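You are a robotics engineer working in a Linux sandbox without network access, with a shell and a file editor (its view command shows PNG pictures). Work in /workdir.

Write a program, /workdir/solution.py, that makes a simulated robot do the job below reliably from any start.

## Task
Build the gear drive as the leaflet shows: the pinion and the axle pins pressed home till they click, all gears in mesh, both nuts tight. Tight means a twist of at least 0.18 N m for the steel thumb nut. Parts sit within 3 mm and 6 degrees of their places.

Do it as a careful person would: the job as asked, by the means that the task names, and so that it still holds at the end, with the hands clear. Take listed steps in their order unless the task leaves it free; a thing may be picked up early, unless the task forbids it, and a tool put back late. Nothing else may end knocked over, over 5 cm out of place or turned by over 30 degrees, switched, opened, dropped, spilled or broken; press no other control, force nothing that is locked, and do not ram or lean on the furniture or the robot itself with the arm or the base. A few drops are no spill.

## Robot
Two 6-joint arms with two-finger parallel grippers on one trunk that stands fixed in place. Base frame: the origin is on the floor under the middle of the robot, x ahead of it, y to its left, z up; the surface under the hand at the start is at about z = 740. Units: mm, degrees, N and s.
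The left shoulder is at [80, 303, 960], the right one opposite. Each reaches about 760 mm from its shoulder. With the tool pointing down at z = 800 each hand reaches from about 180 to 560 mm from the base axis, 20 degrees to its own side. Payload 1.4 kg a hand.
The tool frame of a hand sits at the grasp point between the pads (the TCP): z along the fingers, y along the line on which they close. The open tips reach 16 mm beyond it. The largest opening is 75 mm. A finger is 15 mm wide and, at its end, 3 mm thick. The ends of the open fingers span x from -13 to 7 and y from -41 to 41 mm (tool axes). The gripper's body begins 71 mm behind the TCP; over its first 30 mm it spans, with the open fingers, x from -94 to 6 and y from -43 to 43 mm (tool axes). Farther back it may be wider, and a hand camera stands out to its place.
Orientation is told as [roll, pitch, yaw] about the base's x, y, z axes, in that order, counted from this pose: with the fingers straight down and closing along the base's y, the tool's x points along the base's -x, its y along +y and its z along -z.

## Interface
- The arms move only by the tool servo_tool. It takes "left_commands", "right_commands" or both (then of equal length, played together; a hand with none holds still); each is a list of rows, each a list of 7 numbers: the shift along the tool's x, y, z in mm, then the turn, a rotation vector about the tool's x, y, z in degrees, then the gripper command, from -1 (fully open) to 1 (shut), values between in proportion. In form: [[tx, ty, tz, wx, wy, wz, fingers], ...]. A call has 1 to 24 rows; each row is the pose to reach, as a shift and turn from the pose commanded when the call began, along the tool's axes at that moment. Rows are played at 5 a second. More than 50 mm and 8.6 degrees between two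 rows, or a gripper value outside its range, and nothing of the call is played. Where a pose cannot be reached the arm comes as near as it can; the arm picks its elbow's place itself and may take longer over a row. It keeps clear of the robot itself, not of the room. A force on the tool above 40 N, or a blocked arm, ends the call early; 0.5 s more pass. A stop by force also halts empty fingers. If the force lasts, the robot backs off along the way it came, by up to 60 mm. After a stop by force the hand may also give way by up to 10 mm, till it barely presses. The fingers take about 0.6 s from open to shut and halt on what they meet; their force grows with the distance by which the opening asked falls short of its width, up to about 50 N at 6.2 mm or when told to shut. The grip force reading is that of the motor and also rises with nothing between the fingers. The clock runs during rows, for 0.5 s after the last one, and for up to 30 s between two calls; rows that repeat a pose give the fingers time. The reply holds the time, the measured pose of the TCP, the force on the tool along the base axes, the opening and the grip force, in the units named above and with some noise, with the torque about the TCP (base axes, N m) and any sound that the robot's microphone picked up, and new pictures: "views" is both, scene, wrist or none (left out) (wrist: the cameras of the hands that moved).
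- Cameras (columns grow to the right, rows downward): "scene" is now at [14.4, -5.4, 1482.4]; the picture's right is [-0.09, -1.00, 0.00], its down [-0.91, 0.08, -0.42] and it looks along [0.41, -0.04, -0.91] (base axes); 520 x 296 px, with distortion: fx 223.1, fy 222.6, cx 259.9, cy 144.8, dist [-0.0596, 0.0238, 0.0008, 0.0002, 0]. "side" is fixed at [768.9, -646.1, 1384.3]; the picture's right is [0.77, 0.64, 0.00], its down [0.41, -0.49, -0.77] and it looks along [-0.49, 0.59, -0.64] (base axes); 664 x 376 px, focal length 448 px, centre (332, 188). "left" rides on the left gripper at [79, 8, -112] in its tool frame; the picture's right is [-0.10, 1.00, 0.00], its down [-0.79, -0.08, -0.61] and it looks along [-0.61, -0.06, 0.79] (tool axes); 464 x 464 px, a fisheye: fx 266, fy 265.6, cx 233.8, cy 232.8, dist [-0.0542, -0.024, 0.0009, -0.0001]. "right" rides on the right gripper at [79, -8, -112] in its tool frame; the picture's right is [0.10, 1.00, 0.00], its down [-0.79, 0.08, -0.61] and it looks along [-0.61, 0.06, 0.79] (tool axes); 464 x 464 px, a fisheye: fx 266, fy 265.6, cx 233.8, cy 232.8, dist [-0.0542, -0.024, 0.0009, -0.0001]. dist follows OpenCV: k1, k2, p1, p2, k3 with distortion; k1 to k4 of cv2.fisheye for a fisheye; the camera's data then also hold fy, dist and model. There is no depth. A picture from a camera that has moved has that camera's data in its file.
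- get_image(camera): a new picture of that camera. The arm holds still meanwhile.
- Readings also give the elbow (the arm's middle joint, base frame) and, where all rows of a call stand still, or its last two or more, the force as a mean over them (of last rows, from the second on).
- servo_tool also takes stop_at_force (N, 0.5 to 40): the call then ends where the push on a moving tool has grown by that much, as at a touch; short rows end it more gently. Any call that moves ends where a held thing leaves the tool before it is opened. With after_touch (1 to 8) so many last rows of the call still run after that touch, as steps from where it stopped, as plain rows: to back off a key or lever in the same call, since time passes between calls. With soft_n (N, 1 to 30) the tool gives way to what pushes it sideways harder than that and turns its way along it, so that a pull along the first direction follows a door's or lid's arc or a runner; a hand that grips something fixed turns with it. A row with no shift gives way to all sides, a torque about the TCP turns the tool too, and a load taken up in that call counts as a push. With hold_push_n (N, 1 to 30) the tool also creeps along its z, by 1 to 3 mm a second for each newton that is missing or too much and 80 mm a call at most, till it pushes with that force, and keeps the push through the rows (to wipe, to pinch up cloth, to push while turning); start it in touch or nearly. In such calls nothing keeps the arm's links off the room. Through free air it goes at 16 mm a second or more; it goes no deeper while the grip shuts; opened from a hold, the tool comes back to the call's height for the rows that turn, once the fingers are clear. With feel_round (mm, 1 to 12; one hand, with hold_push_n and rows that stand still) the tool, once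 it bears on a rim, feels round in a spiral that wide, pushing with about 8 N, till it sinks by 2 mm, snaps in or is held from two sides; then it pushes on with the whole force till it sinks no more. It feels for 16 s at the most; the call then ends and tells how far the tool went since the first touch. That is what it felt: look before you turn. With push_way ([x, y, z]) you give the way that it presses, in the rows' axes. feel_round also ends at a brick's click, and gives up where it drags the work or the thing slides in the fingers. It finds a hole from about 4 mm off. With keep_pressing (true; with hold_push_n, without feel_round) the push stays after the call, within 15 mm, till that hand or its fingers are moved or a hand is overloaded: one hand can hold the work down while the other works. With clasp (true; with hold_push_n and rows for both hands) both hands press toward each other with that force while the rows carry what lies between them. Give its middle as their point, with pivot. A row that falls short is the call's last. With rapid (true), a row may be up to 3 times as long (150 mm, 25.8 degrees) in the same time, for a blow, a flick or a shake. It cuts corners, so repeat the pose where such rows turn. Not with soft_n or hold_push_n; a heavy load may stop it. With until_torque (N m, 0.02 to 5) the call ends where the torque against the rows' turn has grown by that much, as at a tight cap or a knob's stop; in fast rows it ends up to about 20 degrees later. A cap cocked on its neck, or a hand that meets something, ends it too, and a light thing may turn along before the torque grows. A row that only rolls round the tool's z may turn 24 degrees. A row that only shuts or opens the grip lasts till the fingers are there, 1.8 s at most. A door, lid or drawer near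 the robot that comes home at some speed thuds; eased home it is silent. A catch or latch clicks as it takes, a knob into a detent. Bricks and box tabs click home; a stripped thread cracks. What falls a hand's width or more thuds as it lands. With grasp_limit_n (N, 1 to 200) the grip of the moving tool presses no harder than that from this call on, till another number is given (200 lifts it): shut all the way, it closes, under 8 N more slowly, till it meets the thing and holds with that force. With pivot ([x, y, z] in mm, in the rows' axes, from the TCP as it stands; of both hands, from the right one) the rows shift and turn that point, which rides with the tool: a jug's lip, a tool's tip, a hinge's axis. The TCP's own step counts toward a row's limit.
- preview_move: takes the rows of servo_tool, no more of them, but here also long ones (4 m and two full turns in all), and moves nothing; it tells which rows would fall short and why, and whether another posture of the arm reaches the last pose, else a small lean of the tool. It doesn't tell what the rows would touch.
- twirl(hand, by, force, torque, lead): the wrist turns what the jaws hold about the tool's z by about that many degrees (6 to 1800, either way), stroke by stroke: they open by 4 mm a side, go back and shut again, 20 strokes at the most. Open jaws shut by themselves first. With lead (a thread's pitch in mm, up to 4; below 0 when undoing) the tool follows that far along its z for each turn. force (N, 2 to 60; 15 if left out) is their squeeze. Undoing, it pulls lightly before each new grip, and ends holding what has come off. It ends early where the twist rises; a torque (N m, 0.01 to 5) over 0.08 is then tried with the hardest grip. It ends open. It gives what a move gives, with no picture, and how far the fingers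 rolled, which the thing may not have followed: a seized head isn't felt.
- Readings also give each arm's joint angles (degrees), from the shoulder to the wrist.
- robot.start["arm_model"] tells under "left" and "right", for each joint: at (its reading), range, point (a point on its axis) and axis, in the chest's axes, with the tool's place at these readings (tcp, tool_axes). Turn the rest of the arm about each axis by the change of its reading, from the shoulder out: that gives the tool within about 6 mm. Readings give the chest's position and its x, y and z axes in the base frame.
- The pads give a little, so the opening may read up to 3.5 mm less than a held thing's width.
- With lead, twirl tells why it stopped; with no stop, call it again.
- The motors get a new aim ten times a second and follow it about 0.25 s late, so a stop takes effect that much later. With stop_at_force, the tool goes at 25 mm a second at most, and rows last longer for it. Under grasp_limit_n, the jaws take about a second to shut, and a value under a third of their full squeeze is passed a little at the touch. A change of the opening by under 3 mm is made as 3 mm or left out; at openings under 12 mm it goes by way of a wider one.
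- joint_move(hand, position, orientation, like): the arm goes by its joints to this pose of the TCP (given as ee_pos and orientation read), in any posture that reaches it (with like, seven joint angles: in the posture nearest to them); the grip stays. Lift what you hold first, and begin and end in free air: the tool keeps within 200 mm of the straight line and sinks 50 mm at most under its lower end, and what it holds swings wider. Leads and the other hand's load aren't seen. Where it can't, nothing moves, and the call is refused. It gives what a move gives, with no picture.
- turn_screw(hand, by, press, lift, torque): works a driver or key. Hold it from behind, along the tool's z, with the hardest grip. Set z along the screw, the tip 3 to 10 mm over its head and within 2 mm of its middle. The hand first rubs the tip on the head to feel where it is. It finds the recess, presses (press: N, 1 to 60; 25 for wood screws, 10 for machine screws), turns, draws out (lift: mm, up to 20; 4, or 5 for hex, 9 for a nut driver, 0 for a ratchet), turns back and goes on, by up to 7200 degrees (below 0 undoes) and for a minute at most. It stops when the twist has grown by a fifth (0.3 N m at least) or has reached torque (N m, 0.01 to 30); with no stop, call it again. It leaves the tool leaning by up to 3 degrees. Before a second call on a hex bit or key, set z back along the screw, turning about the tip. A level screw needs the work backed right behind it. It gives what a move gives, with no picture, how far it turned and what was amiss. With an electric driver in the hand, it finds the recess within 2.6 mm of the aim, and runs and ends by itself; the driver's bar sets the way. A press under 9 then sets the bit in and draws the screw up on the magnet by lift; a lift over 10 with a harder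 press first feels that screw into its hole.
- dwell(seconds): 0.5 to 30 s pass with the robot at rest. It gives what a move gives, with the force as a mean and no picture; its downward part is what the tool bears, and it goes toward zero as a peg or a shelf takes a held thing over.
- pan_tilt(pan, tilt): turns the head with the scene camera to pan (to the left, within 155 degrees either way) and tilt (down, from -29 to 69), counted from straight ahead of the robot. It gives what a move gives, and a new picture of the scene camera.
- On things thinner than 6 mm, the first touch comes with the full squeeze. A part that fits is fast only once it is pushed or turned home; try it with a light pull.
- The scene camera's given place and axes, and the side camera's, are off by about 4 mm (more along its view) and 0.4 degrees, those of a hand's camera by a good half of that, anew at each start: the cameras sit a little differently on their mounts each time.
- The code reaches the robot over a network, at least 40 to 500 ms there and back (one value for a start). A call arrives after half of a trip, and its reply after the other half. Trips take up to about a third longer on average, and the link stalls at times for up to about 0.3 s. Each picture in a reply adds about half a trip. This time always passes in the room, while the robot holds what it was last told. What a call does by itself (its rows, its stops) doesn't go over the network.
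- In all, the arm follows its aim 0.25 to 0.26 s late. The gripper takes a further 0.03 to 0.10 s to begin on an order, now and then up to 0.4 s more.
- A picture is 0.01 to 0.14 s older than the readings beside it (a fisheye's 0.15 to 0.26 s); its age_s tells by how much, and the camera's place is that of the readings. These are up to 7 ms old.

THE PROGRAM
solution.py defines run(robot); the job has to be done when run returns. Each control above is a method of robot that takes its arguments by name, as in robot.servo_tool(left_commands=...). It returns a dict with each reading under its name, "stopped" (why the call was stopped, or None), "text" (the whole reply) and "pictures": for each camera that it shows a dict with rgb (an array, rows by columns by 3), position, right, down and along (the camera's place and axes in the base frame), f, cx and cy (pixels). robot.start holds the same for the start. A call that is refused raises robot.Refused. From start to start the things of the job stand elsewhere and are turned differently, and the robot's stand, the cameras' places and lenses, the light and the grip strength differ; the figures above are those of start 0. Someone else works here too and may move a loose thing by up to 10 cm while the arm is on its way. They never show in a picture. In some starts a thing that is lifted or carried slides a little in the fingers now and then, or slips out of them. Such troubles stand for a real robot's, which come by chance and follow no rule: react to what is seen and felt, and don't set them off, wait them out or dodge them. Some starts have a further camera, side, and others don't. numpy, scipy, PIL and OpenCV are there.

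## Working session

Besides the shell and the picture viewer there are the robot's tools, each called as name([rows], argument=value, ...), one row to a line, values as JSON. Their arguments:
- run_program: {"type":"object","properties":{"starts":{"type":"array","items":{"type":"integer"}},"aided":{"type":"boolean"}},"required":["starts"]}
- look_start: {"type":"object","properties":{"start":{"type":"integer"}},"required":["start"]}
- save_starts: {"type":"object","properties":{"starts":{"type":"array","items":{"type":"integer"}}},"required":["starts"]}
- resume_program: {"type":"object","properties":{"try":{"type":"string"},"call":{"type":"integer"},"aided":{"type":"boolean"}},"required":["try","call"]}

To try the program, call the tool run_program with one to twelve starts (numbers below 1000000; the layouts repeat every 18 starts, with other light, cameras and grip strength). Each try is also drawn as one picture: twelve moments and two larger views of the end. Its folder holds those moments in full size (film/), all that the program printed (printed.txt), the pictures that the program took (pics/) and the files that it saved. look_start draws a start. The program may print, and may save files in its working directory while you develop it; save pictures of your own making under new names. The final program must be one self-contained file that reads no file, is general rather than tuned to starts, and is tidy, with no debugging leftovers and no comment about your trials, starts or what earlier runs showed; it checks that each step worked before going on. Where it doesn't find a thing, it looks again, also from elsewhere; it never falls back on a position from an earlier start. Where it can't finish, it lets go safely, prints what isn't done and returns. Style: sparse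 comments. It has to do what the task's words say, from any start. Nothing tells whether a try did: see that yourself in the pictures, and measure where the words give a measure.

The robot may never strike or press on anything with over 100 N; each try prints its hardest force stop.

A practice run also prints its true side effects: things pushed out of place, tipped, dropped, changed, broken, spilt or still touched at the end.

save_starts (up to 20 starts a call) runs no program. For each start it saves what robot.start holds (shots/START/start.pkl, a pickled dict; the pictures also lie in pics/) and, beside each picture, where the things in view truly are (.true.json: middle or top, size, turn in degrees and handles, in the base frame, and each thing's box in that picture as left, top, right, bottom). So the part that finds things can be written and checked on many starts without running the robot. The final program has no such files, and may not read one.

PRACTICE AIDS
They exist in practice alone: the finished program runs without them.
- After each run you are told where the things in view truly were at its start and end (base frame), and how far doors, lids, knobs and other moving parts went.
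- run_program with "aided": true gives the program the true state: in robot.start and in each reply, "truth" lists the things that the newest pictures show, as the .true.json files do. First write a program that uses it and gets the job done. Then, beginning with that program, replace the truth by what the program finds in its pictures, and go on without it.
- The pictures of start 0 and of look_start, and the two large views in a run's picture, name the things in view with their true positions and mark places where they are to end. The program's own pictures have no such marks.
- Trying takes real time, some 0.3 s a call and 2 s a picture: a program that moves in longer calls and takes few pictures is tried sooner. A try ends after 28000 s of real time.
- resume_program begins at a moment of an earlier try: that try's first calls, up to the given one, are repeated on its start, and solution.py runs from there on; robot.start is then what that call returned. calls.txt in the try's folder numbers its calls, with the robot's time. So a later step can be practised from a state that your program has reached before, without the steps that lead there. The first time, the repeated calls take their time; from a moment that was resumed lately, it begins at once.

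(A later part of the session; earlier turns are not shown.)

```bash
cd /workdir; cat src/e_chain.py src/f_arm.py src/g_room.py
```

```text
# ---------------------------------------------------------------- kinematics

# Spread of what the motors do not know: the plate's pose, each joint's offset and
# its sag under load, the hand's seat, and each joint's play.
ERRORS = np.array([9, 9, 9, 0.8, 0.8, 1] + [0.8, 0.8, 0.8, 2.5, 2.5, 2.5] + [0.01, 0.05, 0.15, 0.3, 0.3, 0.01]
                  + [1.2, 1.2, 2, 0.3, 0.3, 0.01] + [0.07] * 6)
SAG = slice(12, 18)
PLAY = slice(24, 30)
LINK_WEIGHTS = np.array([0, 12, 9, 4.5, 4, 5]) / 1000


class Chain:
    """The six joints of an arm, and what has been learnt of their errors."""

    def __init__(self, model, chest):
        self.turning = [i for i, (low, high) in enumerate(model['range']) if high > low]
        self.zero, self.limits, points, axes = (np.array(model[key], float)[self.turning]
                                                for key in ('at', 'range', 'point', 'axis'))
        self.points, self.axes = points + chest, unit(axes)
        hand_turn = Rotation.from_matrix(np.array(model['tool_axes']).T).as_rotvec(degrees=True)
        self.hand = frame(np.array(model['tcp']) + chest, hand_turn)
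        self.screws = np.zeros((6, 4, 4))
        self.screws[:, :3, :3] = np.cross(self.axes[:, None], np.eye(3)).swapaxes(1, 2)
        self.screws[:, :3, 3] = np.cross(self.points, self.axes)
        self.squares = self.screws @ self.screws
        self.stand = self.base = np.eye(4)
        self.errors = np.zeros(len(ERRORS))
        self.errors[SAG] = 0, 0.06, 0, 0.5, 0.4, 0
        self.cov = np.diag(ERRORS ** 2)
        self.last_seen = self.zero

    def links(self, joints):
        """The hand's pose as the motors read it, with each joint's point and axis."""
        angles = np.radians(joints - self.zero)[..., None, None]
        poses = np.eye(4) + np.sin(angles) * self.screws + (1 - np.cos(angles)) * self.squares
        for i in range(1, 6):
            poses[..., i, :, :] = poses[..., i - 1, :, :] @ poses[..., i, :, :]
        turns = poses[..., :3, :3]
        return (poses[..., 5, :, :] @ self.hand,
                (turns @ self.points[..., None])[..., 0] + poses[..., :3, 3],
                (turns @ self.axes[..., None])[..., 0])

    def read(self, joints):
        return self.links(joints)[0]

    def loads(self, joints):
        """The torque of the arm's own weight about each joint, in N m."""
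        hand, points, axes = self.links(joints)
        middles = (points + np.concatenate([points[..., 1:, :], hand[..., None, :3, 3]], -2)) / 2
        beyond = np.triu(np.ones((6, 6))) * LINK_WEIGHTS
        moments = beyond @ middles - beyond.sum(1)[:, None] * points
        return (np.cross(UP, moments) * axes).sum(-1)

    def pose(self, joints, errors=None):
        """The hand's true pose over the plate."""
        errors = self.errors if errors is None else errors
        true = joints + errors[..., 6:12] + errors[..., SAG] * self.loads(joints) + errors[..., PLAY]
        return twist(errors[..., :6]) @ self.stand @ self.read(true) @ twist(errors[..., 18:24])

    def jacobian(self, joints, true=True):
        """Shift (mm) and turn (degrees) of the hand for a degree of each joint."""
        hand, points, axes = self.links(joints)
        shifts = np.radians(np.cross(axes, hand[..., None, :3, 3] - points))
        turn = self.stand[:3, :3] if true else np.eye(3)
        return np.concatenate([shifts @ turn.T, axes @ turn.T], -1).swapaxes(-1, -2)

    def solve(self, goal, joints, true=True):
        """Joints that bring the hand to goal, and whether they do."""
        batch, goal = goal.shape[:-2], goal.reshape(-1, 4, 4)
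        joints = np.broadcast_to(joints, batch + (6,)).reshape(-1, 6).astype(float)
        weights = np.array([1, 1, 1, 4, 4, 4.0])
        low, high = self.limits.T
        misses, going = np.full(len(goal), np.inf), np.arange(len(goal))
        for turn in range(25):
            if not len(going):
                break
            pose = self.pose(joints[going]) if true else self.read(joints[going])
            miss = untwist(goal[going] @ inverse(pose))
            miss[:, :3] = goal[going, :3, 3] - pose[:, :3, 3]
            miss *= weights
            gaining = (norm(miss) > 0.02) & ((norm(miss) < 0.9 * misses[going]) | (turn < 5))
            misses[going] = norm(miss)
            going, miss = going[gaining], miss[gaining]
            slopes = self.jacobian(joints[going], true) * weights[:, None]
            across = slopes.swapaxes(-1, -2)
            step = np.linalg.solve(across @ slopes + 0.01 * np.eye(6), across @ miss[..., None])[..., 0]
            step *= np.minimum(1, 20 / (abs(step).max(-1, keepdims=True) + 1e-9))
            joints[going] = np.clip(joints[going] + step, np.maximum(low, [-180, -180, 15, -180, -180, -180]), high)
        return joints.reshape(batch + (6,)), misses.reshape(batch) < 0.2

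    def reach(self, goal):
        """Like solve from any posture, and with room left in every joint."""
        local = inverse(self.stand) @ goal
        way = local[..., :2, 3] - self.points[0, :2]
        azimuth = np.degrees(np.arctan2(way[..., 1], way[..., 0]))
        roll = wrapped(azimuth - hand_yaw(local))
        mirror = self.axes[0, 2]
        seed = np.stack(np.broadcast_arrays(mirror * azimuth, 30, 95, 30, 90, mirror * np.clip(roll, -110, 110)), -1)
        joints, solved = self.solve(goal, seed)
        return joints, solved & self.roomy(joints)

    def roomy(self, joints):
        low, high = self.limits.T
        return ((joints > low + 6) & (joints < high - 6)).all(-1) & (abs(joints[..., 2] - 93) < 60)

    def loosen(self, joints):
        """Forgets the play of the joints that have moved since the last look; the plate may have shifted, too."""
        kept = np.ones(len(ERRORS))
        kept[PLAY] = 0.95 * np.exp(-abs(joints - self.last_seen) / 15)
        self.errors = self.errors * kept
        self.cov = self.cov * np.outer(kept, kept) + np.diag((1 - kept ** 2) * ERRORS ** 2)
        self.cov[[0, 1, 5], [0, 1, 5]] += np.array([0.15, 0.15, 0.04]) ** 2
        self.last_seen = joints

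    def doubt(self, joints, mount):
        """How the errors move the camera, and the covariance of its pose."""
        nudges = np.vstack([np.zeros(len(ERRORS)), 1e-3 * np.eye(len(ERRORS))])
        cameras = self.pose(joints, self.errors + nudges) @ mount
        slopes = untwist(inverse(cameras[0]) @ cameras[1:]).T / 1e-3
        return slopes, slopes @ self.cov @ slopes.T + np.diag([0.1] * 3 + [0.03] * 3) ** 2

    def learn(self, joints, mount, shift, cov):
        """Takes in where a picture shows the camera to be."""
        slopes, before = self.doubt(joints, mount)
        gain = self.cov @ slopes.T @ np.linalg.inv(before)
        self.errors = self.errors + gain @ shift
        self.cov = self.cov - gain @ (before - cov) @ gain.T


# ---------------------------------------------------------------- moving an arm

RUN_UP = np.array([0.7, 1.0, 1.0, 1.3, 1.3, 1.3])
STIFFNESS = np.radians([80, 80, 80, 15, 10, 10])
FRICTION_PER_LOAD = np.array([0, 0.1, 0, 0, 0, 0])
WIND_UP = np.array([0.09, 0.06, 0.02, 0.10, 0.16, 0.17])


class Arm:
    """Moves a hand by its joints, allowing for their friction."""

    def __init__(self, robot, side):
        self.robot, self.side = robot, side
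        self.chain = Chain(robot.start['arm_model'][side], np.array(robot.start['chest position']))
        self.heard = ''
        self.take(robot.start)
        self.grip = -1.0
        self.lags = np.array([[-0.55, -0.55, -0.55, -0.7, -0.85, -0.7], [0.55, 0.4, 0.5, 0.9, 0.85, 0.7]])
        self.mount = inverse(self.chain.read(self.joints)) @ View(robot.start['pictures'][side]).pose
        self.mount_cov = np.diag([2, 2, 2.5, 0.2, 0.2, 0.2]) ** 2
        self.held = None
        self.mishaps = []

    @property
    def pose(self):
        return self.chain.pose(self.joints)

    def take(self, reply, aim=None):
        """Reads a reply. The links trail the motors by a part of what the motors trail their aim."""
        def value(name):
            return np.array(reply[f'{self.side}_{name}'], float)

        turn = Rotation.from_euler('xyz', value('orientation'), degrees=True).as_rotvec(degrees=True)
        reading = frame(value('ee_pos'), turn) @ FINGERS_DOWN
        self.motors = self.chain.solve(reading, value('joint angles')[self.chain.turning], true=False)[0]
        self.aim = self.motors if aim is None else np.array(aim, float)
        self.joints = self.motors - WIND_UP * (self.aim - self.motors)
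        self.joints[0] -= 0.14 * np.tanh((self.aim - self.motors)[0] / 0.2)
        self.opening = float(value('opening'))
        force = value('mean force' if f'{self.side}_mean force' in reply else 'ft_force')
        self.force = self.chain.stand[:3, :3] @ force
        self.torque = self.chain.stand[:3, :3] @ value('torque')
        self.reply = reply
        self.heard += str(reply.get('heard', ''))

    def jump(self, joints):
        """A move by the joints, after which the commanded pose is known again."""
        pose = self.chain.read(joints)
        like = np.zeros(7)
        like[self.chain.turning] = joints
        angles = Rotation.from_matrix((pose @ FINGERS_DOWN)[:3, :3]).as_euler('xyz', degrees=True)
        with suppress(self.robot.Refused):
            self.take(self.robot.joint_move(hand=self.side, position=pose[:3, 3].tolist(),
                                            orientation=angles.tolist(), like=like.tolist()), joints)

    def play(self, commands, opening=None, hold=2, look=False, **options):
        """Commands these joints, a row each; long steps are divided."""
        if opening is not None:
            self.grip = float(np.clip(1 - opening / 37.5, -1, 1))
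        low, high = self.chain.limits.T
        path = [self.aim]
        for goal in np.clip(np.reshape(commands, (-1, 6)), low + 0.5, high - 0.5):
            step = untwist(inverse(self.chain.read(path[-1])) @ self.chain.read(goal))
            count = int(max(norm(step[:3]) / 42, norm(step[3:]) / 7.5, abs(goal - path[-1]).max() / 9)) + 1
            path += list(np.linspace(path[-1], goal, count + 1)[1:])
        path = path[1:] + [path[-1]] * hold
        end = self.chain.pose(path[-1])
        for part in np.array_split(path, -(-len(path) // 24)):
            path = path[len(part):]
            rows = untwist(inverse(self.chain.read(self.aim)) @ self.chain.read(part))
            if look and not path:
                options['views'] = 'wrist'
            commands = {f'{self.side}_commands': np.c_[rows, np.full(len(rows), self.grip)].tolist()}
            self.take(self.robot.servo_tool(**commands, **options), part[-1])
            remarks = [key for key in self.reply if 'out of reach' in key]
            if self.reply['stopped'] or remarks:
                why = self.reply['stopped'] or remarks[0]
                self.mishaps.append(end)
                self.take(self.reply)
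                self.jump(self.motors)
                raise Trouble(f'the {self.side} arm was stopped: {why}')

    def lag(self, joints, ways):
        """How far the aims must lead the joints to keep them moving these ways."""
        return (np.where(ways > 0, self.lags[1], self.lags[0])
                + ways * FRICTION_PER_LOAD * abs(self.chain.loads(joints)))

    def follow(self, path, learn=False, **options):
        """Leads each joint along the path by its lag; a joint that is to rest is led by less."""
        path = np.reshape(path, (-1, 6))
        steps = np.diff(np.vstack([self.joints, path]), axis=0)
        idle = abs(path - self.joints).max(0) < 0.2
        ways, commands = np.where(self.aim > self.joints, 1, -1), []
        for joints, step in zip(path, steps):
            ways = np.where(idle | (abs(step) < 0.01), ways, np.sign(step))
            lag = self.lag(joints, ways)
            commands.append(np.where(idle, self.joints + 0.55 * lag, joints + lag))
        self.play(commands, **options)
        if learn:
            for i in np.flatnonzero(~idle):
                self.lags[int(ways[i] > 0), i] += 0.5 * np.clip(path[-1, i] - self.joints[i], -0.5, 0.5)

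    def rest(self, **options):
        self.follow([self.joints], **options)

    def straight(self, goal, pace):
        """Joints along a straight line to a pose, slower toward its end."""
        start = self.pose
        shift = goal[:3, 3] - start[:3, 3]
        turn = untwist(goal @ inverse(start))[3:]
        length = max(norm(shift), 4 * norm(turn), 1)
        left = [0.0]
        while left[-1] < length:
            left.append(left[-1] + min(pace, 1.2 + 0.3 * left[-1]))
        shares = 1 - np.array(left[-2::-1]) / left[-1]
        poses = frame(turn=np.outer(shares, turn)) @ start
        poses[:, :3, 3] = start[:3, 3] + np.outer(shares, shift)
        path, solved = self.chain.solve(poses, self.joints)
        if not solved.all():
            raise Trouble(f'the {self.side} arm cannot follow a straight line there')
        return path

    def glide(self, goal, pace=8, **options):
        self.follow(self.straight(goal, pace), **options)

    def sinking(self, joints):
        """How the joints turn while the hand sinks by a millimetre."""
        return np.linalg.solve(self.chain.jacobian(joints), [0, 0, -1, 0, 0, 0])

    def run_up(self, joints):
        """A short, slow path to these joints that loads them the way a descent will."""
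        sink = self.sinking(joints)
        ways = np.where(abs(sink) > 0.015, np.sign(sink), np.where(self.aim > self.joints, 1, -1))
        back = ways * np.maximum(RUN_UP, 8 * abs(sink))
        return joints - np.outer([1, *np.linspace(1, 0, 8)], back)

    def joints_for(self, goal):
        joints, solved = self.chain.solve(goal, self.joints)
        if not solved:
            raise Trouble(f'the {self.side} arm does not reach there')
        return joints

    def miss(self, goal):
        """How far the held part's foot, or else the pads, are from where they should be."""
        points = moved(self.held.pose, self.held.shape.feet) if self.held else [PAD]
        misses = moved(goal, points) - moved(self.pose, points)
        return misses[norm(misses[:, :2]).argmax()]

    def settle(self, goal, tolerance, **options):
        """Runs up to a pose till the hand is within tolerance of it sideways."""
        for attempt in range(4):
            self.follow(self.run_up(self.joints_for(goal)), learn=True, hold=1, **options)
            if norm(self.miss(goal)[:2]) < tolerance * (1 + attempt / 3):
                break

    def press(self, goal, force):
        """Aims each joint beyond the pose by as much as a push straight down takes of it."""
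        joints = self.joints_for(goal)
        jacobian = self.chain.jacobian(joints)
        push = -force * UP
        torques = (push @ np.degrees(jacobian[:3]) + np.cross(goal[:3, :3] @ PAD, push) @ jacobian[3:]) / 1000
        lead = self.lag(joints, np.sign(torques)) * np.minimum(1, abs(torques) / 0.3)
        self.play(np.linspace(self.aim, joints + lead + torques / STIFFNESS * (1 + WIND_UP), 5)[1:], hold=3)

    def misgiving(self, poses):
        """How like each pose is to those in which something has gone wrong."""
        likeness = np.zeros(len(poses))
        for pose in self.mishaps:
            turn = norm(untwist(inverse(pose) @ poses)[:, 3:])
            likeness += np.exp(-(norm(poses[:, :2, 3] - pose[:2, 3]) / 70) ** 2 - (turn / 20) ** 2)
        return likeness

    def view(self):
        """The hand camera's picture of the last call, or a new one."""
        if self.side not in self.reply.get('pictures', {}):
            self.rest(look=True, hold=1)
        view = View(self.reply['pictures'][self.side])
        self.chain.loosen(self.joints)
        view.pose, view.mount, view.opening = self.pose @ self.mount, self.mount, self.opening
        view.on_robot = inverse(self.chain.base) @ view.pose
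        if self.held:
            view.held = [(self.held.pose, self.held.shape.cylinders)]
        view.balance(MAT)
        return view

    def fit_mount(self, view):
        """Finds the camera's place on the hand from the open fingers."""
        view.mount = None
        edges = finger_edges(self.opening)
        starts = np.pad(grid(*3 * [(0, -2, 2)]), ((0, 0), (0, 3))) * np.sqrt(np.diag(self.mount_cov))
        found = max((fit(view, lambda eye, coarse: edges, lambda values: inverse(self.mount @ twist(values)),
                         self.mount_cov, start, reach=8) for start in starts), key=lambda found: found.share)
        if found.share > 0.5:
            self.mount, self.mount_cov = self.mount @ twist(found.values), found.cov
        view.pose, view.mount = self.pose @ self.mount, self.mount
        return found.share > 0.5


# ---------------------------------------------------------------- keeping clear

def box_points(low, high, gap):
    axes = [np.linspace(a, b, int(np.ceil((b - a) / gap)) + 1) for a, b in zip(low, high)]
    points = grid(*axes)
    return points[((points == low) | (points == high)).any(1)]


@cache
def hand_points(opening):
    """Points on the fingers, the gripper's body, the camera and the wrist."""
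    points = [box_points((-94, -43, -101), (6, 43, -66), 15), box_points((70, -20, -136), (101, 20, -105), 11),
              box_points((-80, -36, -240), (-8, 36, -120), 36), box_points((0, -10, -126), (70, 10, -116), 20)]
    for depth in np.r_[0:60:5, 59, 62, 66, 76]:
        back, inner, outer = finger_back(depth), opening / 2, opening / 2 + finger_thickness(depth)
        ring = grid(np.linspace(back, 7, int((7 - back) / (5 + depth / 10)) + 2), np.linspace(inner, outer, 2 + depth // 25))
        ring = ring[np.isin(ring[:, 0], (back, 7)) | np.isin(ring[:, 1], (inner, outer))]
        ring = np.c_[ring, np.full(len(ring), 16 - depth)]
        points += [ring, ring * (1, -1, 1)]
    return np.vstack(points)


def box_gap(points, low, high):
    outside = np.maximum(low - points, points - high)
    return norm(np.maximum(outside, 0)) + np.minimum(outside.max(-1), 0)


def cylinder_gap(points, cylinders):
    x, y, radius, foot, top = np.asarray(cylinders, float).T
    side = np.hypot(points[..., :1] - x, points[..., 1:2] - y) - radius
    end = np.maximum(foot - points[..., 2:], points[..., 2:] - top)
    return (np.hypot(np.maximum(side, 0), np.maximum(end, 0)) + np.minimum(np.maximum(side, end), 0)).min(-1)


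def room_gap(points, robot):
    """Room between points and the plate, the leaflet, the robot's plinth and its arms' feet."""
    x, y, z = np.moveaxis(points, -1, 0)
    leaflet = np.maximum(0.86 * (245 - y) + 0.51 * z, abs(x) - 215)
    ring = np.maximum(abs(np.hypot(x - RING, y) - 28) - 2.8, z - RING_TOP)
    in_robot = moved(inverse(robot), points)
    return np.minimum.reduce([box_gap(points, (-146, -57, -5), (146, 57, DECK)), ring, leaflet - 10,
                              box_gap(in_robot, *PLINTH),
                              cylinder_gap(in_robot, [(60, side, 70, 857, 1020) for side in (-300, 300)])])


def extent(shape):
    x, y, radius, _, top = np.asarray(shape.cylinders, float).T
    return np.hypot(np.hypot(x, y) + radius, top).max()


def surface(cylinders):
    return np.vstack([(x, y, z) + radius * radial(np.arange(0, 360, 30))
                      for x, y, radius, foot, top in cylinders for z in (foot, top)])
```

```bash
cd /workdir; cat src/h_find.py src/i_bench.py
```

```text
# ---------------------------------------------------------------- finding things

def find_plate(view, table):
    """The plate's pose in the robot's frame, from a picture of the head's camera."""
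    pace = 4.0
    xs, ys = np.arange(60, 800, pace), np.arange(-500, 500, pace)
    points = moved(inverse(view.pose), grid(xs, ys, [table + DECK])).reshape(len(xs), len(ys), 3)
    top = sample(view.blurred(0.7), view.pixels(points))
    top /= np.median(top, (0, 1)) / MAT_COLOUR
    best = (0, None)
    for yaw in range(0, 360, 4):
        cells = grid(np.arange(-42, 43) * pace, np.arange(-42, 43) * pace, [0])
        x, y, _ = moved(spin(-yaw), cells).T
        model = np.where(((abs(x) < 130) & (abs(y) < 45))[:, None], (225, 195, 135), MAT_COLOUR)
        grey = (abs(np.hypot(x - RING, y) - 28) < 3.5) & (x < RING + 20)
        model[grey | (np.hypot(x[:, None] - SOCKETS, y[:, None]).min(1) < 9)] = 120
        mask = ((abs(x) < 160) & (abs(y) < 80)).reshape(85, 85)
        model = (model.reshape(85, 85, 3) - model[mask.ravel()].mean(0)) * mask[..., None]
        match = cv2.matchTemplate(top, model.astype(np.float32), cv2.TM_CCORR)
        inside = mask.astype(np.float32)
        sums = np.dstack([cv2.matchTemplate(top[..., k], inside, cv2.TM_CCORR) for k in range(3)])
        spread = cv2.matchTemplate((top ** 2).sum(2), inside, cv2.TM_CCORR) - (sums ** 2).sum(2) / mask.sum()
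        _, score, _, (j, i) = cv2.minMaxLoc(match / np.sqrt(np.maximum(spread, 1e5) * (model ** 2).sum()))
        if score > best[0]:
            best = (score, frame((xs[i + 42], ys[j + 42], table), yaw * UP))
    score, rough = best
    if score < 0.55:
        return None
    found = fit(view, Plate().edges, lambda values: inverse(view.pose) @ rough @ twist(values),
                np.diag([8, 8, 15, 0.05, 0.05, 3]) ** 2, reach=4)
    return rough @ twist(found.values) if found.share > 0.4 else None


CELL = 2.0
CELLS = np.arange(-470, 471, CELL), np.arange(-240, 241, CELL)


def from_above(views, tint, height):
    """A map of how well the pictures show this tint at this height, and of where they show anything."""
    total = weight = np.float32(1e-12)
    for view in views:
        points = np.float32(moved(inverse(view.pose), grid(*CELLS, [height])))
        pixels = np.clip(view.pixels(points), 0, view.size - 1)
        nearness = sample(view.clear, pixels) * (100 / norm(points)) ** 4
        total, weight = total + nearness * sample(view.likeness(tint), pixels), weight + nearness
    seen = weight > 1e-4
    return [np.float32(image).reshape(len(CELLS[0]), -1) for image in (seen * total / weight, seen)]


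def contrast(like, seen, inside, outside):
    """The mean likeness under one mask less that under another, at every place."""
    means = []
    for mask in (inside, outside):
        sums = [cv2.filter2D(image, -1, np.float32(mask / mask.sum())) for image in (like, seen)]
        means.append(sums[0] / np.maximum(sums[1], 0.75))
    return means[0] - means[1]


def candidates(shape, views):
    """Poses on the mat at which the colours suggest this shape, each with its score."""
    reach = 70 if isinstance(shape, Bar) else int(shape.badge[1] / CELL) + 5
    cells = CELL * grid(*2 * [np.arange(-reach, reach + 1)], [0]).reshape(2 * reach + 1, -1, 3)
    if isinstance(shape, Bar):
        maps, yaws = from_above(views, TINTS[shape.step], shape.rest + shape.height), np.arange(0, 180, 4)
        beyond = [(abs(moved(spin(-yaw), cells)) - (128, 11, 99)).max(-1) for yaw in yaws]
        scores = np.array([contrast(*maps, out < 0, (out > 2) & (out < 10)) for out in beyond])
    else:
        inner, outer, *heights = shape.badge
        yaws, radii = [0], norm(cells)
        masks = (radii >= inner) & (radii <= outer), abs(radii - outer - 6) <= 2.5
        scores = np.mean([[contrast(*from_above(views, TINTS[shape.step], z), *masks)] for z in heights], 0)
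    best = scores.max(0)
    peaks = np.argwhere((best == cv2.dilate(best, np.ones((9, 9)))) & (best > 0.15))
    found = [(best[i, j], frame((CELLS[0][i], CELLS[1][j], shape.rest), yaws[scores[:, i, j].argmax()] * UP))
             for i, j in peaks]
    return sorted(found, key=lambda pair: -pair[0])


def best_turn(view, shape, pose):
    """The turn about its axis at which the part's marks stand out most; pose is in the camera's frame."""
    marks, turns = shape.marks(), shape.turns
    points = moved(pose @ spin(turns), marks[:, :3])
    seen = sample(view.clear, view.pixels(points))
    if shape.teeth:
        local = moved(spin(turns), marks[:, :3]).reshape(-1, 3)
        seen *= ~blocked(local, inverse(pose)[:3, 3], shape.solid).reshape(seen.shape)
    colours = np.log(sample(view.blurred(0.7), view.pixels(points)) + 8)
    score = 0
    for level in np.unique(marks[:, 2]) if shape.teeth else [marks[:, 2]]:
        weight = (seen * (marks[:, 2] == level))[..., None]
        mean = (weight * colours).sum((0, 1)) / (weight.sum() + 1e-6)
        score = score + (weight * (colours - mean) * marks[:, 3:]).sum((1, 2))
    return turns[np.argmax(score)]


def measure(view, shape, model, pose, spread, pivot=np.eye(4), fresh=False, scan=()):
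    """Fits a part that is expected at pose in the camera's frame, give or take spread about its pivot.

    The fit is also started from each shift in scan.
    """
    def place(values):
        return pose @ pivot @ twist(values) @ inverse(pivot)

    def refine(start, reach):
        turn = spin(best_turn(view, shape, place(start)) if shape.teeth or fresh and shape.keyed else 0)
        found = fit(view, model, lambda values: place(values) @ turn, cov, start, reach)
        return place(found.values) @ turn, found

    cov = np.diag(spread) ** 2
    if shape.teeth:
        tries = [refine(fit(view, lambda eye, coarse: model(eye, True), place, cov).values, 2.5)]
    else:
        tries = [refine(np.zeros(6), None)]
    if len(scan):
        tries += [refine(np.r_[shift, 0, 0, 0], 2) for shift in scan]
    elif tries[0][1].share < 0.62 and not fresh:
        wide = 0.7 * np.diag(spread)[np.array(spread) * (1, 1, 1, 0, 0, 0) > 0.9]
        tries += [refine(start, 2.5) for start in np.vstack([np.zeros(6), wide, -wide])]
    return max(tries, key=lambda pair: pair[1].score / (30 + norm(pair[1].values[:3])) if len(scan) else pair[1].hits.sum())


def silhouettes(view, pose, points):
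    """A polygon for each cylinder of a surface, in sixteenths of a pixel."""
    pixels = np.int32(16 * view.pixels(moved(inverse(view.pose) @ pose, points)))
    return [cv2.convexHull(rims) for rims in pixels.reshape(-1, 24, 2)]


def painted(size, polygons, corner=(0, 0)):
    canvas = np.zeros(size, np.uint8)
    for polygon in polygons:
        cv2.fillConvexPoly(canvas, polygon - 16 * np.int32(corner), 1, shift=4)
    return canvas > 0


def evidence(view, shape, known):
    """How much each pixel speaks for and against the part; known things, as poses and cylinders, say little."""
    like = np.max([view.likeness(TINTS[step]) for step in shape.colours], 0)
    weight = view.clear.copy()
    for pose, cylinders in known:
        for polygon in silhouettes(view, pose, surface(np.add(cylinders, (0, 0, 1.5, -1, 1.5)))):
            if np.ptp(polygon, 0).max() < 16 * 250 and (mask := painted(like.shape, [polygon])).any():
                weight[mask] *= like[mask] * (np.quantile(like[mask], 0.75) < 0.35)
    return like * weight, np.maximum((1 - like) * weight, 0.15 * (1 - weight))


def blobs(views, clues):
    """Places in space at which several pictures show the part's colour, the likeliest first."""
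    axes = np.arange(-460, 461, 4), np.arange(-232, 233, 4), np.arange(5, 90, 7)
    total, count = 0, 1.5
    for view, (pro, con) in zip(views, clues):
        points = np.float32(moved(inverse(view.pose), grid(*axes)))
        pixels = np.clip(view.pixels(points), 0, view.size - 1)
        near = sample(view.clear, pixels) * (norm(points) < 380)
        total, count = total + near * sample(cv2.GaussianBlur(pro - 0.5 * con, (0, 0), 2), pixels), count + near
    scores = np.float32(total / count).reshape([len(axis) for axis in axes]) - axes[2] / 1000
    best = np.float32(scores.max(2))
    peaks = np.argwhere((best == cv2.dilate(best, np.ones((13, 13)))) & (best > 0.08))
    peaks = sorted(peaks, key=lambda peak: -best[tuple(peak)])
    return [np.array([axes[0][i], axes[1][j], axes[2][scores[i, j].argmax()]]) for i, j in peaks]


def fit_blob(shape, views, clues, place):
    """The pose near a place in which the part's outline best covers its colour, and how well it does."""
    def pose_of(values):
        x, y, rise, azimuth, tip, roll = values
        turn = spin(azimuth) @ frame(turn=(0, tip, 0)) @ spin(roll * shape.keyed)
        turned = moved(turn, points)
        return frame((*(x, y) - turned[:, :2].mean(0), max(rise, 0) - turned[:, 2].min())) @ turn

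    def overlap(values):
        pose, both, either = pose_of(values), 0, 1
        for view, corner, pro, con in crops:
            mask = painted(pro.shape, silhouettes(view, pose, points), corner)
            both, either = both + pro[mask].sum(), either + pro.sum() + con[mask].sum()
        return both / either

    points, crops = surface(shape.cylinders), []
    size = norm(points - points.mean(0)).max()
    for view, (pro, con) in zip(views, clues):
        middle = moved(inverse(view.pose), place)
        if norm(middle) < 380 and view.shows(middle[None])[0]:
            pixel, half = view.pixels(middle), (1.5 * size + 6) * view.focal[0] / norm(middle)
            (left, top), (right, bottom) = np.int32(np.maximum([pixel - half, pixel + half], 0))
            crops.append((norm(middle), (view, (left, top), pro[top:bottom, left:right], con[top:bottom, left:right])))
    crops = [crop for _, crop in sorted(crops, key=lambda pair: pair[0])[:4]]
    if len(crops) < 2:
        return 0, None
    bounds = [(c - 0.7 * size - 4, c + 0.7 * size + 4) for c in place[:2]]
    bounds += [(max(-6, place[2] - 2 * size), place[2] + 4), (-200, 200), (-10, 190), (-200, 200)]
    found = differential_evolution(lambda values: -overlap(values), bounds, seed=0, popsize=8, maxiter=45, polish=False)
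    return -found.fun, pose_of(found.x)


# ---------------------------------------------------------------- the workplace

HOME = np.array([-35, -8, 104, 76, 90, 0.0])
SURE, CERTAIN = 0.45, 0.52


@dataclass(eq=False)
class Thing:
    shape: object
    pose: np.ndarray
    fixed: bool = False
    lost: bool = False

    def gap(self, points):
        return cylinder_gap(moved(inverse(self.pose), points.reshape(-1, 3)), self.shape.cylinders).reshape(points.shape[:-1])


class Bench:
    """Both arms and what is known of the things before them."""

    def __init__(self, robot):
        self.robot = robot
        self.arms = [Arm(robot, 'left'), Arm(robot, 'right')]
        self.plate = Thing(Plate(), np.eye(4), True)
        self.things = []
        self.wanted = dict(KIT)
        self.random = np.random.default_rng(0)

    def gap(self, arm, poses, opening, without=(), load=None):
        """The least room round the hand in each of these poses, the mat aside."""
        points = hand_points(round(opening))
        if load:
            points = np.vstack([points, moved(load.pose, surface(load.shape.cylinders))])
        points = moved(np.reshape(poses, (-1, 4, 4)), points)
        gaps = room_gap(points, arm.chain.base)
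        for thing in [self.plate] + self.things:
            if thing not in without:
                near = (norm(points - thing.pose[:3, 3]) < extent(thing.shape) + 25)
                gaps[near] = np.minimum(gaps[near], thing.gap(points[near]))
        return gaps.min(1, initial=25)

    def lowest(self, arm, poses, opening=None):
        points = hand_points(round(arm.opening if opening is None else opening))
        if arm.held:
            points = np.vstack([points, moved(arm.held.pose, surface(arm.held.shape.cylinders))])
        return moved(poses, points)[..., 2].min(-1)

    def above(self, arm, pose, height):
        """A pose this much higher; beside the plinth it is also farther from that."""
        beside = moved(inverse(arm.chain.base), pose[:3, 3])[0] < PLINTH[1, 0] + 40
        aside = np.multiply.outer(beside * np.minimum(0.75 * height, 27), arm.chain.stand[:3, 0])
        return frame(aside) @ raised(pose, height)

    def way_up(self, arm, joints, floor):
        """Joints that lift the hand and its load above floor, straight up as far as that goes."""
        path, pose = [joints], arm.chain.pose(joints)
        heights = np.arange(20, floor - self.lowest(arm, pose) + 20, 20)
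        if len(heights):
            for higher, solved in zip(*arm.chain.solve(self.above(arm, pose, heights), joints)):
                if not (solved and higher[2] > 28):
                    break
                path.append(higher)
        while self.lowest(arm, arm.chain.pose(path[-1])) < floor - 1 and len(path) < 30:
            path.append(np.minimum(path[-1] + (0, -3, 0, 3, 0, 0), arm.chain.limits[:, 1] - 3))
        return path

    def travel(self, arm, goal, settle=False, **options):
        """Moves to these joints over everything that stands in the way."""
        ending = arm.run_up(goal) if settle else [goal]
        opening = max(arm.opening, options.get('opening') or 0)
        for floor in (80, 115, 160, 210):
            up, down = self.way_up(arm, arm.joints, floor), self.way_up(arm, ending[0], floor)
            count = int(abs(down[-1] - up[-1]).max() / 1.5) + 2
            across = arm.chain.pose(np.linspace(up[-1], down[-1], count))
            if min(self.gap(arm, across, opening, load=arm.held).min(), self.lowest(arm, across).min()) > 16:
                break
        else:
            raise Trouble(f'there is no free way for the {arm.side} arm')
        shares = (1 - np.cos(np.linspace(0, np.pi, count // 4 + 2)[1:, None])) / 2
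        arm.follow(up[1:] + list(up[-1] + shares * (down[-1] - up[-1])) + down[-2::-1] + list(ending[1:]),
                   learn=settle, **options)

    def park(self, arm):
        if abs(arm.joints - HOME).max() > 5:
            self.travel(arm, HOME, hold=0)
            arm.jump(HOME)

    def use(self, arm):
        for other in self.arms:
            if other is not arm:
                self.park(other)

    def unhidden(self, thing, edges, eye):
        """The edges of a thing that no other thing hides."""
        for other in [self.plate] + self.things:
            if other is not thing and not other.lost:
                to_other = inverse(other.pose) @ thing.pose
                wider = np.array(other.shape.cylinders, float) + (0, 0, 1, 0, 0.5)
                edges = edges[~blocked(moved(to_other, edges[:, :3]), moved(to_other, eye), wider)]
        return edges

    def sight_plate(self, arm, view):
        """Corrects the arm's model by where the picture shows the plate."""
        cov = arm.chain.doubt(arm.joints, arm.mount)[1]
        vague = np.trace(cov[:3, :3]) > 30
        for attempt in range(8 if vague else 1):
            start = self.random.multivariate_normal(np.zeros(6), cov) if attempt else None
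            found = fit(view, lambda eye, coarse: self.unhidden(self.plate, Plate().edges(eye, coarse), eye),
                        lambda values: inverse(view.pose @ twist(values)), cov, start)
            if found.share > 0.65 and found.hits.sum() > (120 if vague else 40):
                arm.chain.learn(arm.joints, arm.mount, found.values, found.cov)
                view.pose = arm.pose @ arm.mount
                return True
        return False

    def showing(self, view, thing):
        """The share of a thing's edges that a picture can show."""
        pose = inverse(view.pose) @ thing.pose
        edges = thing.shape.edges(inverse(pose)[:3, 3], True)
        free = self.unhidden(thing, edges, inverse(pose)[:3, 3])
        return view.shows(moved(pose, free[:, :3])).sum() / len(edges)

    def sight(self, view, thing, spread, fresh=False):
        """Where the picture shows a standing thing, and how well it fits there."""
        pose, found = measure(view, thing.shape,
                              lambda eye, coarse: self.unhidden(thing, thing.shape.edges(eye, coarse), eye),
                              inverse(view.pose) @ thing.pose, spread, fresh=fresh)
        return view.pose @ pose, found

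    def confirm(self, views, thing, fresh=False):
        """Checks a loose thing in its best picture and corrects its pose. Gives the share of edges found."""
        ranks = [(self.showing(view, thing), norm(view.pose[:3, 3] - thing.pose[:3, 3]), view) for view in views]
        showing, distance, view = max(ranks, key=lambda rank: rank[0] ** 2 / rank[1])
        if showing < 0.55 or distance > 480:
            return None
        pose, found = max((self.sight(view, thing, (3, 3, 0.7, 0.2, 0.2, 3), anew)
                           for anew in {fresh, fresh or thing.shape.keyed}), key=lambda pair: pair[1].hits.sum())
        if found.share > SURE:
            thing.pose = frame((*pose[:2, 3], thing.pose[2, 3]), heading(pose) * UP)
        return found.share

    def update(self, views, near=np.inf):
        """Checks the loose things in these pictures, and searches them for what is missing."""
        for thing in self.things:
            if not thing.fixed and min(norm(view.pose[:3, 3] - thing.pose[:3, 3]) for view in views) < near:
                share = self.confirm(views, thing)
                thing.lost = thing.lost if share is None else share < (CERTAIN if thing.lost else SURE)
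        for shape in PARTS:
            count = self.wanted[shape.name]
            missing = count - len(self.loose(shape))
            if missing <= 0:
                continue
            finds = []
            for score, pose in [pair for pair in candidates(shape, views) if self.vacant(pair[1][:3, 3])][:missing + 3]:
                thing = Thing(shape, pose)
                share = self.confirm(views, thing, fresh=True) or 0
                if share > CERTAIN and score * share > 0.22:
                    finds.append((score * share, thing))
            for _, thing in sorted(finds, key=lambda pair: -pair[0]):
                if len(self.loose(shape)) < count and self.vacant(thing.pose[:3, 3]):
                    lost = [other for other in self.things if other.shape.name == shape.name and other.lost]
                    if lost:
                        self.things.remove(min(lost, key=lambda other: norm(other.pose[:3, 3] - thing.pose[:3, 3])))
                    self.things.append(thing)

    def loose(self, shape):
        return [thing for thing in self.things if thing.shape.name == shape.name and not (thing.fixed or thing.lost)]

    def vacant(self, place):
        column = np.array([(*place[:2], z) for z in (3, 14)])
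        return ((abs(place[0]) > 133 or abs(place[1]) > 48)
                and all(thing.lost or thing.gap(column).min() > 3 for thing in self.things))

    def viewpoints(self, arm, spots, tilts, height):
        """Joints from which the hand's camera sees one of these spots."""
        options = grid(range(len(spots)), np.arange(0, 360, 20), tilts)
        poses = hand_pose((0, 0, height), options[:, 1], options[:, 2])
        eyes, ways = moved(poses, arm.mount[None, :3, 3])[:, 0], poses[:, :3, :3] @ (-0.26, 0, 0.97)
        seen = eyes - ways * eyes[:, 2:] / ways[:, 2:]
        shifts = np.c_[np.array(spots, float)[options[:, 0].astype(int), :2] - seen[:, :2], np.zeros(len(seen))]
        poses = frame(shifts) @ poses
        joints, good = arm.chain.reach(poses)
        good &= ~behind_plinth(*(moved(inverse(arm.chain.base), points + shifts) for points in (seen, eyes)))
        good &= arm.misgiving(poses) < 0.7
        good[good] = (self.gap(arm, poses[good], 75) > 20) & (self.lowest(arm, poses[good], 75) > height - 45)
        return joints[good], options[good]

    def find_stand(self):
        for arm in self.arms:
            arm.jump(HOME)
        for pan, tilt in ((0, 60), (15, 55), (-15, 55), (0, 45), (0, 68)):
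            plate = find_plate(View(self.robot.pan_tilt(pan=pan, tilt=tilt)['pictures']['scene']), 745)
            if plate is not None:
                for arm in self.arms:
                    arm.chain.stand = arm.chain.base = inverse(plate)
                return
        raise Trouble('the base plate is not to be seen')

    def calibrate(self, arm):
        """Looks at the plate from the postures in which the arm's model is least sure."""
        self.use(arm)
        seen = mounted = 0
        for attempt in range(14):
            if seen < 2:
                joints, options = self.viewpoints(arm, [(0, 0)], (10, 25), 170)
                order = np.argsort(abs(wrapped(options[:, 1] - 90)) + abs(joints[:, 5]) / 2 + options[:, 2])
                goal = joints[order[attempt % len(order)]]
            else:
                joints, _ = self.viewpoints(arm, [(-50, 0), (50, 0)], (-15, 0, 20, 40), 135)
                goal = max(joints, key=lambda q: np.linalg.slogdet(arm.chain.doubt(q, arm.mount)[1])[1])
            self.travel(arm, goal, hold=4, look=True, opening=75)
            view = arm.view()
            mounted += mounted < 3 and arm.fit_mount(view)
            seen += mounted and self.sight_plate(arm, view)
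            if seen == 8:
                return
        if seen < 4:
            raise Trouble(f'the {arm.side} camera does not find the plate')
```

```bash
cd /workdir; cat src/j_work.py
```

```text
# ---------------------------------------------------------------- handling parts

TILTS = np.array([-35, -25, -16, -8, 0, 8, 16, 25, 33, 40, 47, 54])
SLIDES = np.outer(np.arange(-10.5, 5, 1.5), UP)
SPOTS = [(90, -110), (300, -100), (300, 110), (90, 130)]


@dataclass
class Seat:
    """Where a part belongs. Its foot meets its mate at the height mouth, and is in once it is depth below it.

    pitch is the turn after which the part fits again, 0 for any turn.
    """
    pose: np.ndarray
    mouth: float
    pitch: float = 0
    depth: float = 4
    clicks: bool = False

    @property
    def lift(self):
        return self.mouth - self.pose[2, 3]


@dataclass
class Grasp:
    cost: float
    arm: Arm = None
    thing: Thing = None
    grip: Grip = None
    yaw: float = 0
    tilt: float = 0

    @property
    def pose(self):
        turn = heading(self.thing.pose) if self.thing.shape.keyed else 0
        return frame(self.thing.pose[:3, 3], turn * UP) @ self.grip.hand(self.yaw, self.tilt)


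@dataclass(eq=False)
class Held:
    """A part in the fingers, with its pose in the hand's frame now and as it was taken, or as it was last felt."""
    shape: Shape
    grip: Grip
    pose: np.ndarray
    taken: np.ndarray
    felt: bool = False


class Worker(Bench):
    """Finds, takes and sets parts."""

    def look(self, arm):
        view = arm.view()
        self.sight_plate(arm, view)
        return view

    def look_at(self, spot, arm=None, height=200, scatter=0):
        """A picture of this spot from above, or None where the arm cannot take one."""
        arm = arm or self.arms[int(moved(inverse(self.arms[0].chain.stand), (*spot[:2], 0))[1] < 0)]
        for _ in range(3):
            joints, options = self.viewpoints(arm, [spot], (-30, -20, -10, 0, 10, 20, 30, 40), height)
            if not len(joints):
                break
            costs = abs(joints[:, 5]) / 3 + abs(options[:, 2]) + self.random.uniform(0, scatter, len(joints))
            with suppress(Trouble):
                self.use(arm)
                self.travel(arm, joints[costs.argmin()], hold=4, look=True, opening=75)
                return self.look(arm)
        return None

    def survey(self, arm, scatter=0):
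        """Pictures of this arm's half of the mat."""
        spots = np.array(SPOTS) * (-1 if arm.side == 'left' else 1, 1) + self.random.uniform(-scatter, scatter, (4, 2))
        return [view for spot in spots if (view := self.look_at(spot, arm, 200 - scatter, scatter))]

    def prepare(self):
        self.find_stand()
        views = []
        for arm in self.arms:
            self.calibrate(arm)
            views += self.survey(arm)
        for arm in self.arms:
            arm.chain.base = twist(sum(other.chain.errors[:6] for other in self.arms) / 3) @ arm.chain.stand
        self.update(views)
        for score, pose in candidates(STAND, views):
            if score > 0.4 and self.vacant(pose[:3, 3]):
                self.things.append(Thing(STAND, pose, True))
        self.things += [Thing(RESTS, bar.pose, True) for bar in self.loose(BAR) if bar.shape is BAR]

    def seek(self, shape):
        """The loose things of a kind. Looks for those that are gone, first where they were."""
        def found():
            return len(self.loose(shape)) >= self.wanted[shape.name]

        for thing in [thing for thing in self.things if thing.shape.name == shape.name and thing.lost]:
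            views = []
            for scatter in (0, 50, 50):
                spot = thing.pose[:2, 3] + self.random.uniform(-scatter, scatter, 2)
                if not found() and (view := self.look_at(spot, None, 180, scatter)):
                    views.append(view)
                    self.update(views, 400)
        for scatter in (0, 40, 60):
            for arm in self.arms:
                if not found() and (scatter == 0 or not self.loose(shape)):
                    self.update(self.survey(arm, scatter))
        if not self.loose(shape):
            raise Trouble(f'no {shape.name} is to be seen')
        return self.loose(shape)

    def sight_held(self, arm, view, start, spread, scan=()):
        """Where the picture shows the part to be in the hand, in whose shade a pale part may look dark."""
        def model(eye, coarse):
            edges = shape.edges(eye, coarse)
            edges[:, 9:] *= coarse or shape.step != LIGHT
            return edges

        shape, hand, view = arm.held.shape, inverse(start), copy(view)
        pivot = frame(moved(hand, PAD)[2] * UP, hand_yaw(hand) * UP)
        view.held, view.opening = [], view.opening + 1.4
        pose, found = measure(view, shape, model, inverse(arm.mount) @ start, spread, pivot, scan=scan)
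        return arm.mount @ pose, found

    def holds(self, arm):
        return arm.opening > 0.7 * arm.held.grip.width - 1

    def check_hold(self, arm):
        """Looks at the plate and at the part in the fingers, which may have slid."""
        held = arm.held
        if not self.holds(arm):
            raise Trouble(f'the {held.shape.name} has slipped out of the fingers')
        view = self.look(arm)
        pose, found = self.sight_held(arm, view, held.taken, (0.5, 0.4, 1.2, 0.3, 0.6, 1.5))
        slid, other = self.sight_held(arm, view, held.taken, (1.2, 0.5, 5, 0.4, 3, 2), SLIDES)
        far = norm(other.values[:3]) > 2 or abs(other.values[4]) > 2
        if far and other.score > 1.3 * found.score + 2 and other.share > SURE and not held.felt and held.shape is not PIN:
            trace('slid', untwist(inverse(held.taken) @ slid), found.score, other.score, other.share)
            held.pose = held.taken = slid
        elif found.share > 0.35:
            held.pose = pose
        else:
            trace('hold unseen', found.share, other.share)
        return view

    def effort(self, arm, poses, lift, opening, without=()):
        """How awkward it is to work in each pose and to rise from it; infinite where it cannot be done."""
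        joints, good = arm.chain.reach(poses)
        costs = np.full(len(poses), np.inf)
        if good.any():
            poses, joints, points = poses[good], joints[good], hand_points(round(opening))
            higher, solved = arm.chain.solve(raised(poses, lift), joints)
            gaps = self.gap(arm, poses, opening, without)
            possible = solved & arm.chain.roomy(higher) & (gaps > 1.8) & (moved(poses, points)[..., 2].min(1) > 2)
            strain = np.maximum(0, 65 - higher[:, 2]) / 2 + np.maximum(0, abs(higher[:, 5]) - 60) / 5
            to_plinth = box_gap(moved(arm.chain.read(joints), points), *PLINTH).min(1)
            sight = moved(inverse(arm.chain.base) @ poses, [PAD, arm.mount[:3, 3]]).swapaxes(0, 1)
            risk = (np.interp(to_plinth, (-20, 0, 7, 16), (400, 150, 30, 0)) + 30 * behind_plinth(*sight)
                    + 25 * arm.misgiving(poses))
            costs[good] = np.where(possible, strain + risk + 60 / np.maximum(gaps, 1), np.inf)
        return costs

    def plan(self, thing, seat=None):
        """The best grasp of a thing with which it also goes to its seat, if one is given."""
        best = Grasp(np.inf)
        for arm in self.arms:
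            for grip in thing.shape.grips:
                if grip.cost >= best.cost or grip.ahead and seat is not None:
                    continue
                hands = grip.hand(*grid(grip.yaws, TILTS).T)
                opening = grip.width + grip.spare
                start = thing.pose if thing.shape.keyed else frame(thing.pose[:3, 3])
                costs = self.effort(arm, start @ hands, max(25, thing.shape.height - grip.floor + 12), opening, [thing])
                costs = costs.reshape(-1, len(TILTS)) + np.maximum(TILTS, -TILTS / 2) + grip.cost
                if seat is not None and costs.min() < np.inf:
                    put = self.effort(arm, seat.pose @ hands, seat.lift + 16, opening, [thing])
                    put = put.reshape(-1, len(TILTS)) + 2 * np.maximum(TILTS - 25, 0)
                    costs += put if thing.shape.keyed else put.min(0)
                i, j = np.unravel_index(costs.argmin(), costs.shape)
                if costs[i, j] < best.cost:
                    best = Grasp(costs[i, j], arm, thing, grip, grip.yaws[i], TILTS[j])
        return best

    def pick(self, grasp):
        """Closes the fingers on a thing, after a look from high above it and one from close by."""
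        def hover():
            return self.above(arm, grasp.pose, over)

        arm, thing, grip = grasp.arm, grasp.thing, grasp.grip
        shape, opening = thing.shape, grip.width + grip.spare
        over = shape.height - grip.floor + 6
        self.use(arm)
        way_down = self.way_up(arm, arm.chain.reach(hover())[0], 80)[::-1]
        self.travel(arm, way_down[0], hold=5, look=True, opening=opening, grasp_limit_n=200)
        for near in (False, True):
            before = grasp.pose
            if near:
                arm.follow(way_down[1:] or way_down, hold=0)
                arm.settle(hover(), 1.5)
            self.update([self.look(arm)], 200 if near else 280)
            if thing.lost or thing not in self.things or norm(untwist(inverse(before) @ grasp.pose)) > 15:
                raise Trouble(f'the {shape.name} is not where it was')
            if self.gap(arm, grasp.pose, opening, [thing])[0] < 0.5:
                raise Trouble(f'something is in the way of the {shape.name}')
        if norm(arm.miss(hover())[:2]) > 1.5:
            arm.settle(hover(), 1.2)
        sag = 0
        for attempt in range(3):
            arm.glide(raised(grasp.pose, sag), 3)
            below = arm.miss(grasp.pose)[2]
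            if below > 1.5 and grip.floor > 5 and attempt < 2:
                sag += below
                arm.glide(raised(grasp.pose, 8), 3, hold=0)
            elif below > -1.2:
                break
        trace('grip', arm.miss(grasp.pose), arm.force)
        thing.lost = not thing.fixed
        if arm.miss(grasp.pose)[2] < -3:
            raise Trouble(f'the fingers do not get down round the {shape.name}')
        arm.rest(opening=0, hold=3, look=True)
        if not -4.5 < arm.opening - grip.width < 1.5:
            self.let_go(arm, opening, over + 10)
            raise Trouble(f'the fingers did not close on the {shape.name}')
        view = self.look(arm)
        pose = inverse(arm.pose) @ thing.pose
        pose[1, 3] -= moved(pose, moved(inverse(pose), PAD)[2] * UP + (grip.ahead, 0, 0))[1]
        arm.held = Held(shape, grip, pose, pose)
        pose, found = self.sight_held(arm, view, pose, (1.5, 0.5, 0.5, 0.4, 0.3, 3))
        if found.share > 0.35:
            arm.held.pose = arm.held.taken = pose
        self.things.remove(thing)
        self.wanted[shape.name] -= not thing.fixed
        if shape is STOOD_PIN:
            arm.held.shape = PIN
            self.things.append(Thing(HOLDER, thing.pose, True))

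    def let_go(self, arm, opening, rise):
        arm.rest(hold=1)
        arm.rest(opening=opening, hold=3)
        arm.held = None
        arm.glide(self.above(arm, arm.pose, rise), 6, look=True)

    def release(self, arm):
        grip = arm.held.grip
        self.let_go(arm, grip.width + grip.spare, arm.held.shape.height - grip.floor + 14)

    def foot(self, arm):
        return arm.pose @ arm.held.pose

    def height(self, arm):
        return moved(self.foot(arm), arm.held.shape.feet)[:, 2].max()

    def hand_at(self, arm, seat, yaw):
        """The hand's pose that has the held part on its seat, looking as near toward yaw as that allows."""
        turn = wrapped(yaw - hand_yaw(seat.pose @ inverse(arm.held.pose)))
        if seat.pitch:
            turn = np.round(turn / seat.pitch) * seat.pitch
        return seat.pose @ spin(turn) @ inverse(arm.held.pose)

    def bring(self, arm, seat):
        """Carries the held part to over its seat; gives the hand's yaw there."""
        grip = arm.held.grip
        hands = self.hand_at(arm, seat, np.arange(0, 360, 5))
        costs = self.effort(arm, raised(hands, 2.5), seat.lift + 12, grip.width + grip.spare)
        if costs.min() == np.inf:
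            raise Trouble(f'the {arm.held.shape.name} cannot be brought to its place as it is held')
        hand = hands[np.argmin(costs + abs(wrapped(hand_yaw(hands) - 90)) / 30)]
        self.travel(arm, arm.chain.reach(raised(hand, seat.lift + 15))[0], settle=True, look=True)
        return hand_yaw(hand)

    def set_down(self, arm, seat=None):
        """Stands the held part on a free spot of the mat, if possible one from which it gets to its seat."""
        held = arm.held
        shape = PARTS[-1] if held.shape is BAR else held.shape
        radius = max(np.hypot(x, y) + r for x, y, r, _, _ in shape.cylinders)
        spots = grid(np.arange(-350, 351, 35), np.arange(-165, 166, 33), [4])
        room = np.minimum.reduce([room_gap(spots + height * UP, arm.chain.base) for height in (0, 45)]
                                 + [thing.gap(spots) for thing in self.things])
        spots = spots[room > min(radius, 45) + 18] * (1, 1, 0)
        centre = np.r_[(self.foot(arm) if seat is None else seat.pose)[0, 3], -60, 0]
        spots = spots[np.argsort(norm(spots - centre))[:40]]
        poses = frame(spots[:, None], np.outer(np.arange(0, 360, 30), UP)).reshape(-1, 4, 4)
        hands = poses @ inverse(held.pose)
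        costs = self.effort(arm, raised(hands, 4), 16, held.grip.width + 16) + norm(poses[:, :3, 3] - centre) / 12
        order = [i for i in np.argsort(costs) if costs[i] < np.inf and self.gap(arm, hands[i], 0, load=held)[0] > 8]
        if not order:
            raise Trouble(f'there is no room to put the {shape.name} down')
        if not shape.keyed:
            order = [i for k, i in enumerate(order) if i // 12 not in np.array(order[:k]) // 12]
        if seat is not None:
            order = sorted(order[:14], key=lambda i: costs[i] + min(self.plan(Thing(shape, poses[i]), seat).cost, 500))
        self.travel(arm, arm.chain.reach(raised(hands[order[0]], 16))[0], settle=True, look=True)
        self.check_hold(arm)
        goal = self.hand_at(arm, Seat(poses[order[0]], 0), hand_yaw(arm.pose))
        arm.settle(raised(goal, 6), 2)
        arm.glide(raised(goal, -3), 1.5)
        thing = Thing(shape, frame((*self.foot(arm)[:2, 3], 0), heading(self.foot(arm)) * UP))
        held.grip = replace(held.grip, spare=16)
        self.release(arm)
        self.things.append(thing)
        self.wanted[shape.name] += 1
        self.update([self.look(arm)], 200)

    def fetch(self, shape, seat):
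        """Takes a part so that it can go to its seat, by way of a nearer spot if need be; gives the arm."""
        for moves in range(4):
            things = self.seek(shape)
            grasp = min((self.plan(thing, seat) for thing in things), key=lambda grasp: grasp.cost)
            direct = grasp.cost < (np.inf if moves or shape is PIN else 110)
            if not direct:
                grasp = min((self.plan(thing) for thing in things), key=lambda grasp: grasp.cost)
            trace('plan', direct, grasp.cost, grasp.arm and grasp.arm.side, grasp.yaw, grasp.tilt)
            if grasp.cost == np.inf:
                for thing in things:
                    thing.lost = True
                break
            self.pick(grasp)
            grasp.arm.glide(self.above(grasp.arm, grasp.arm.pose, 22), 4)
            if direct:
                return grasp.arm
            self.set_down(grasp.arm, seat)
        raise Trouble(f'there is no way to take the {shape.name} to its place')

    def recover(self):
        """Gets the hands empty and clear. A part that has slipped out is to be looked for again."""
        for arm in self.arms:
            for _ in range(4):
                with suppress(Trouble):
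                    if arm.held and self.holds(arm):
                        self.set_down(arm)
                    elif arm.held:
                        self.things.append(Thing(arm.held.shape, frame((*self.foot(arm)[:2, 3], 0)), lost=True))
                        self.wanted[arm.held.shape.name] += 1
                        arm.held = None
                    if arm.grip == 1:
                        arm.rest(opening=arm.opening + 10, hold=3)
                    self.park(arm)
                    break
            if arm.held:
                raise Trouble(f'the {arm.held.shape.name} cannot be put down')
```

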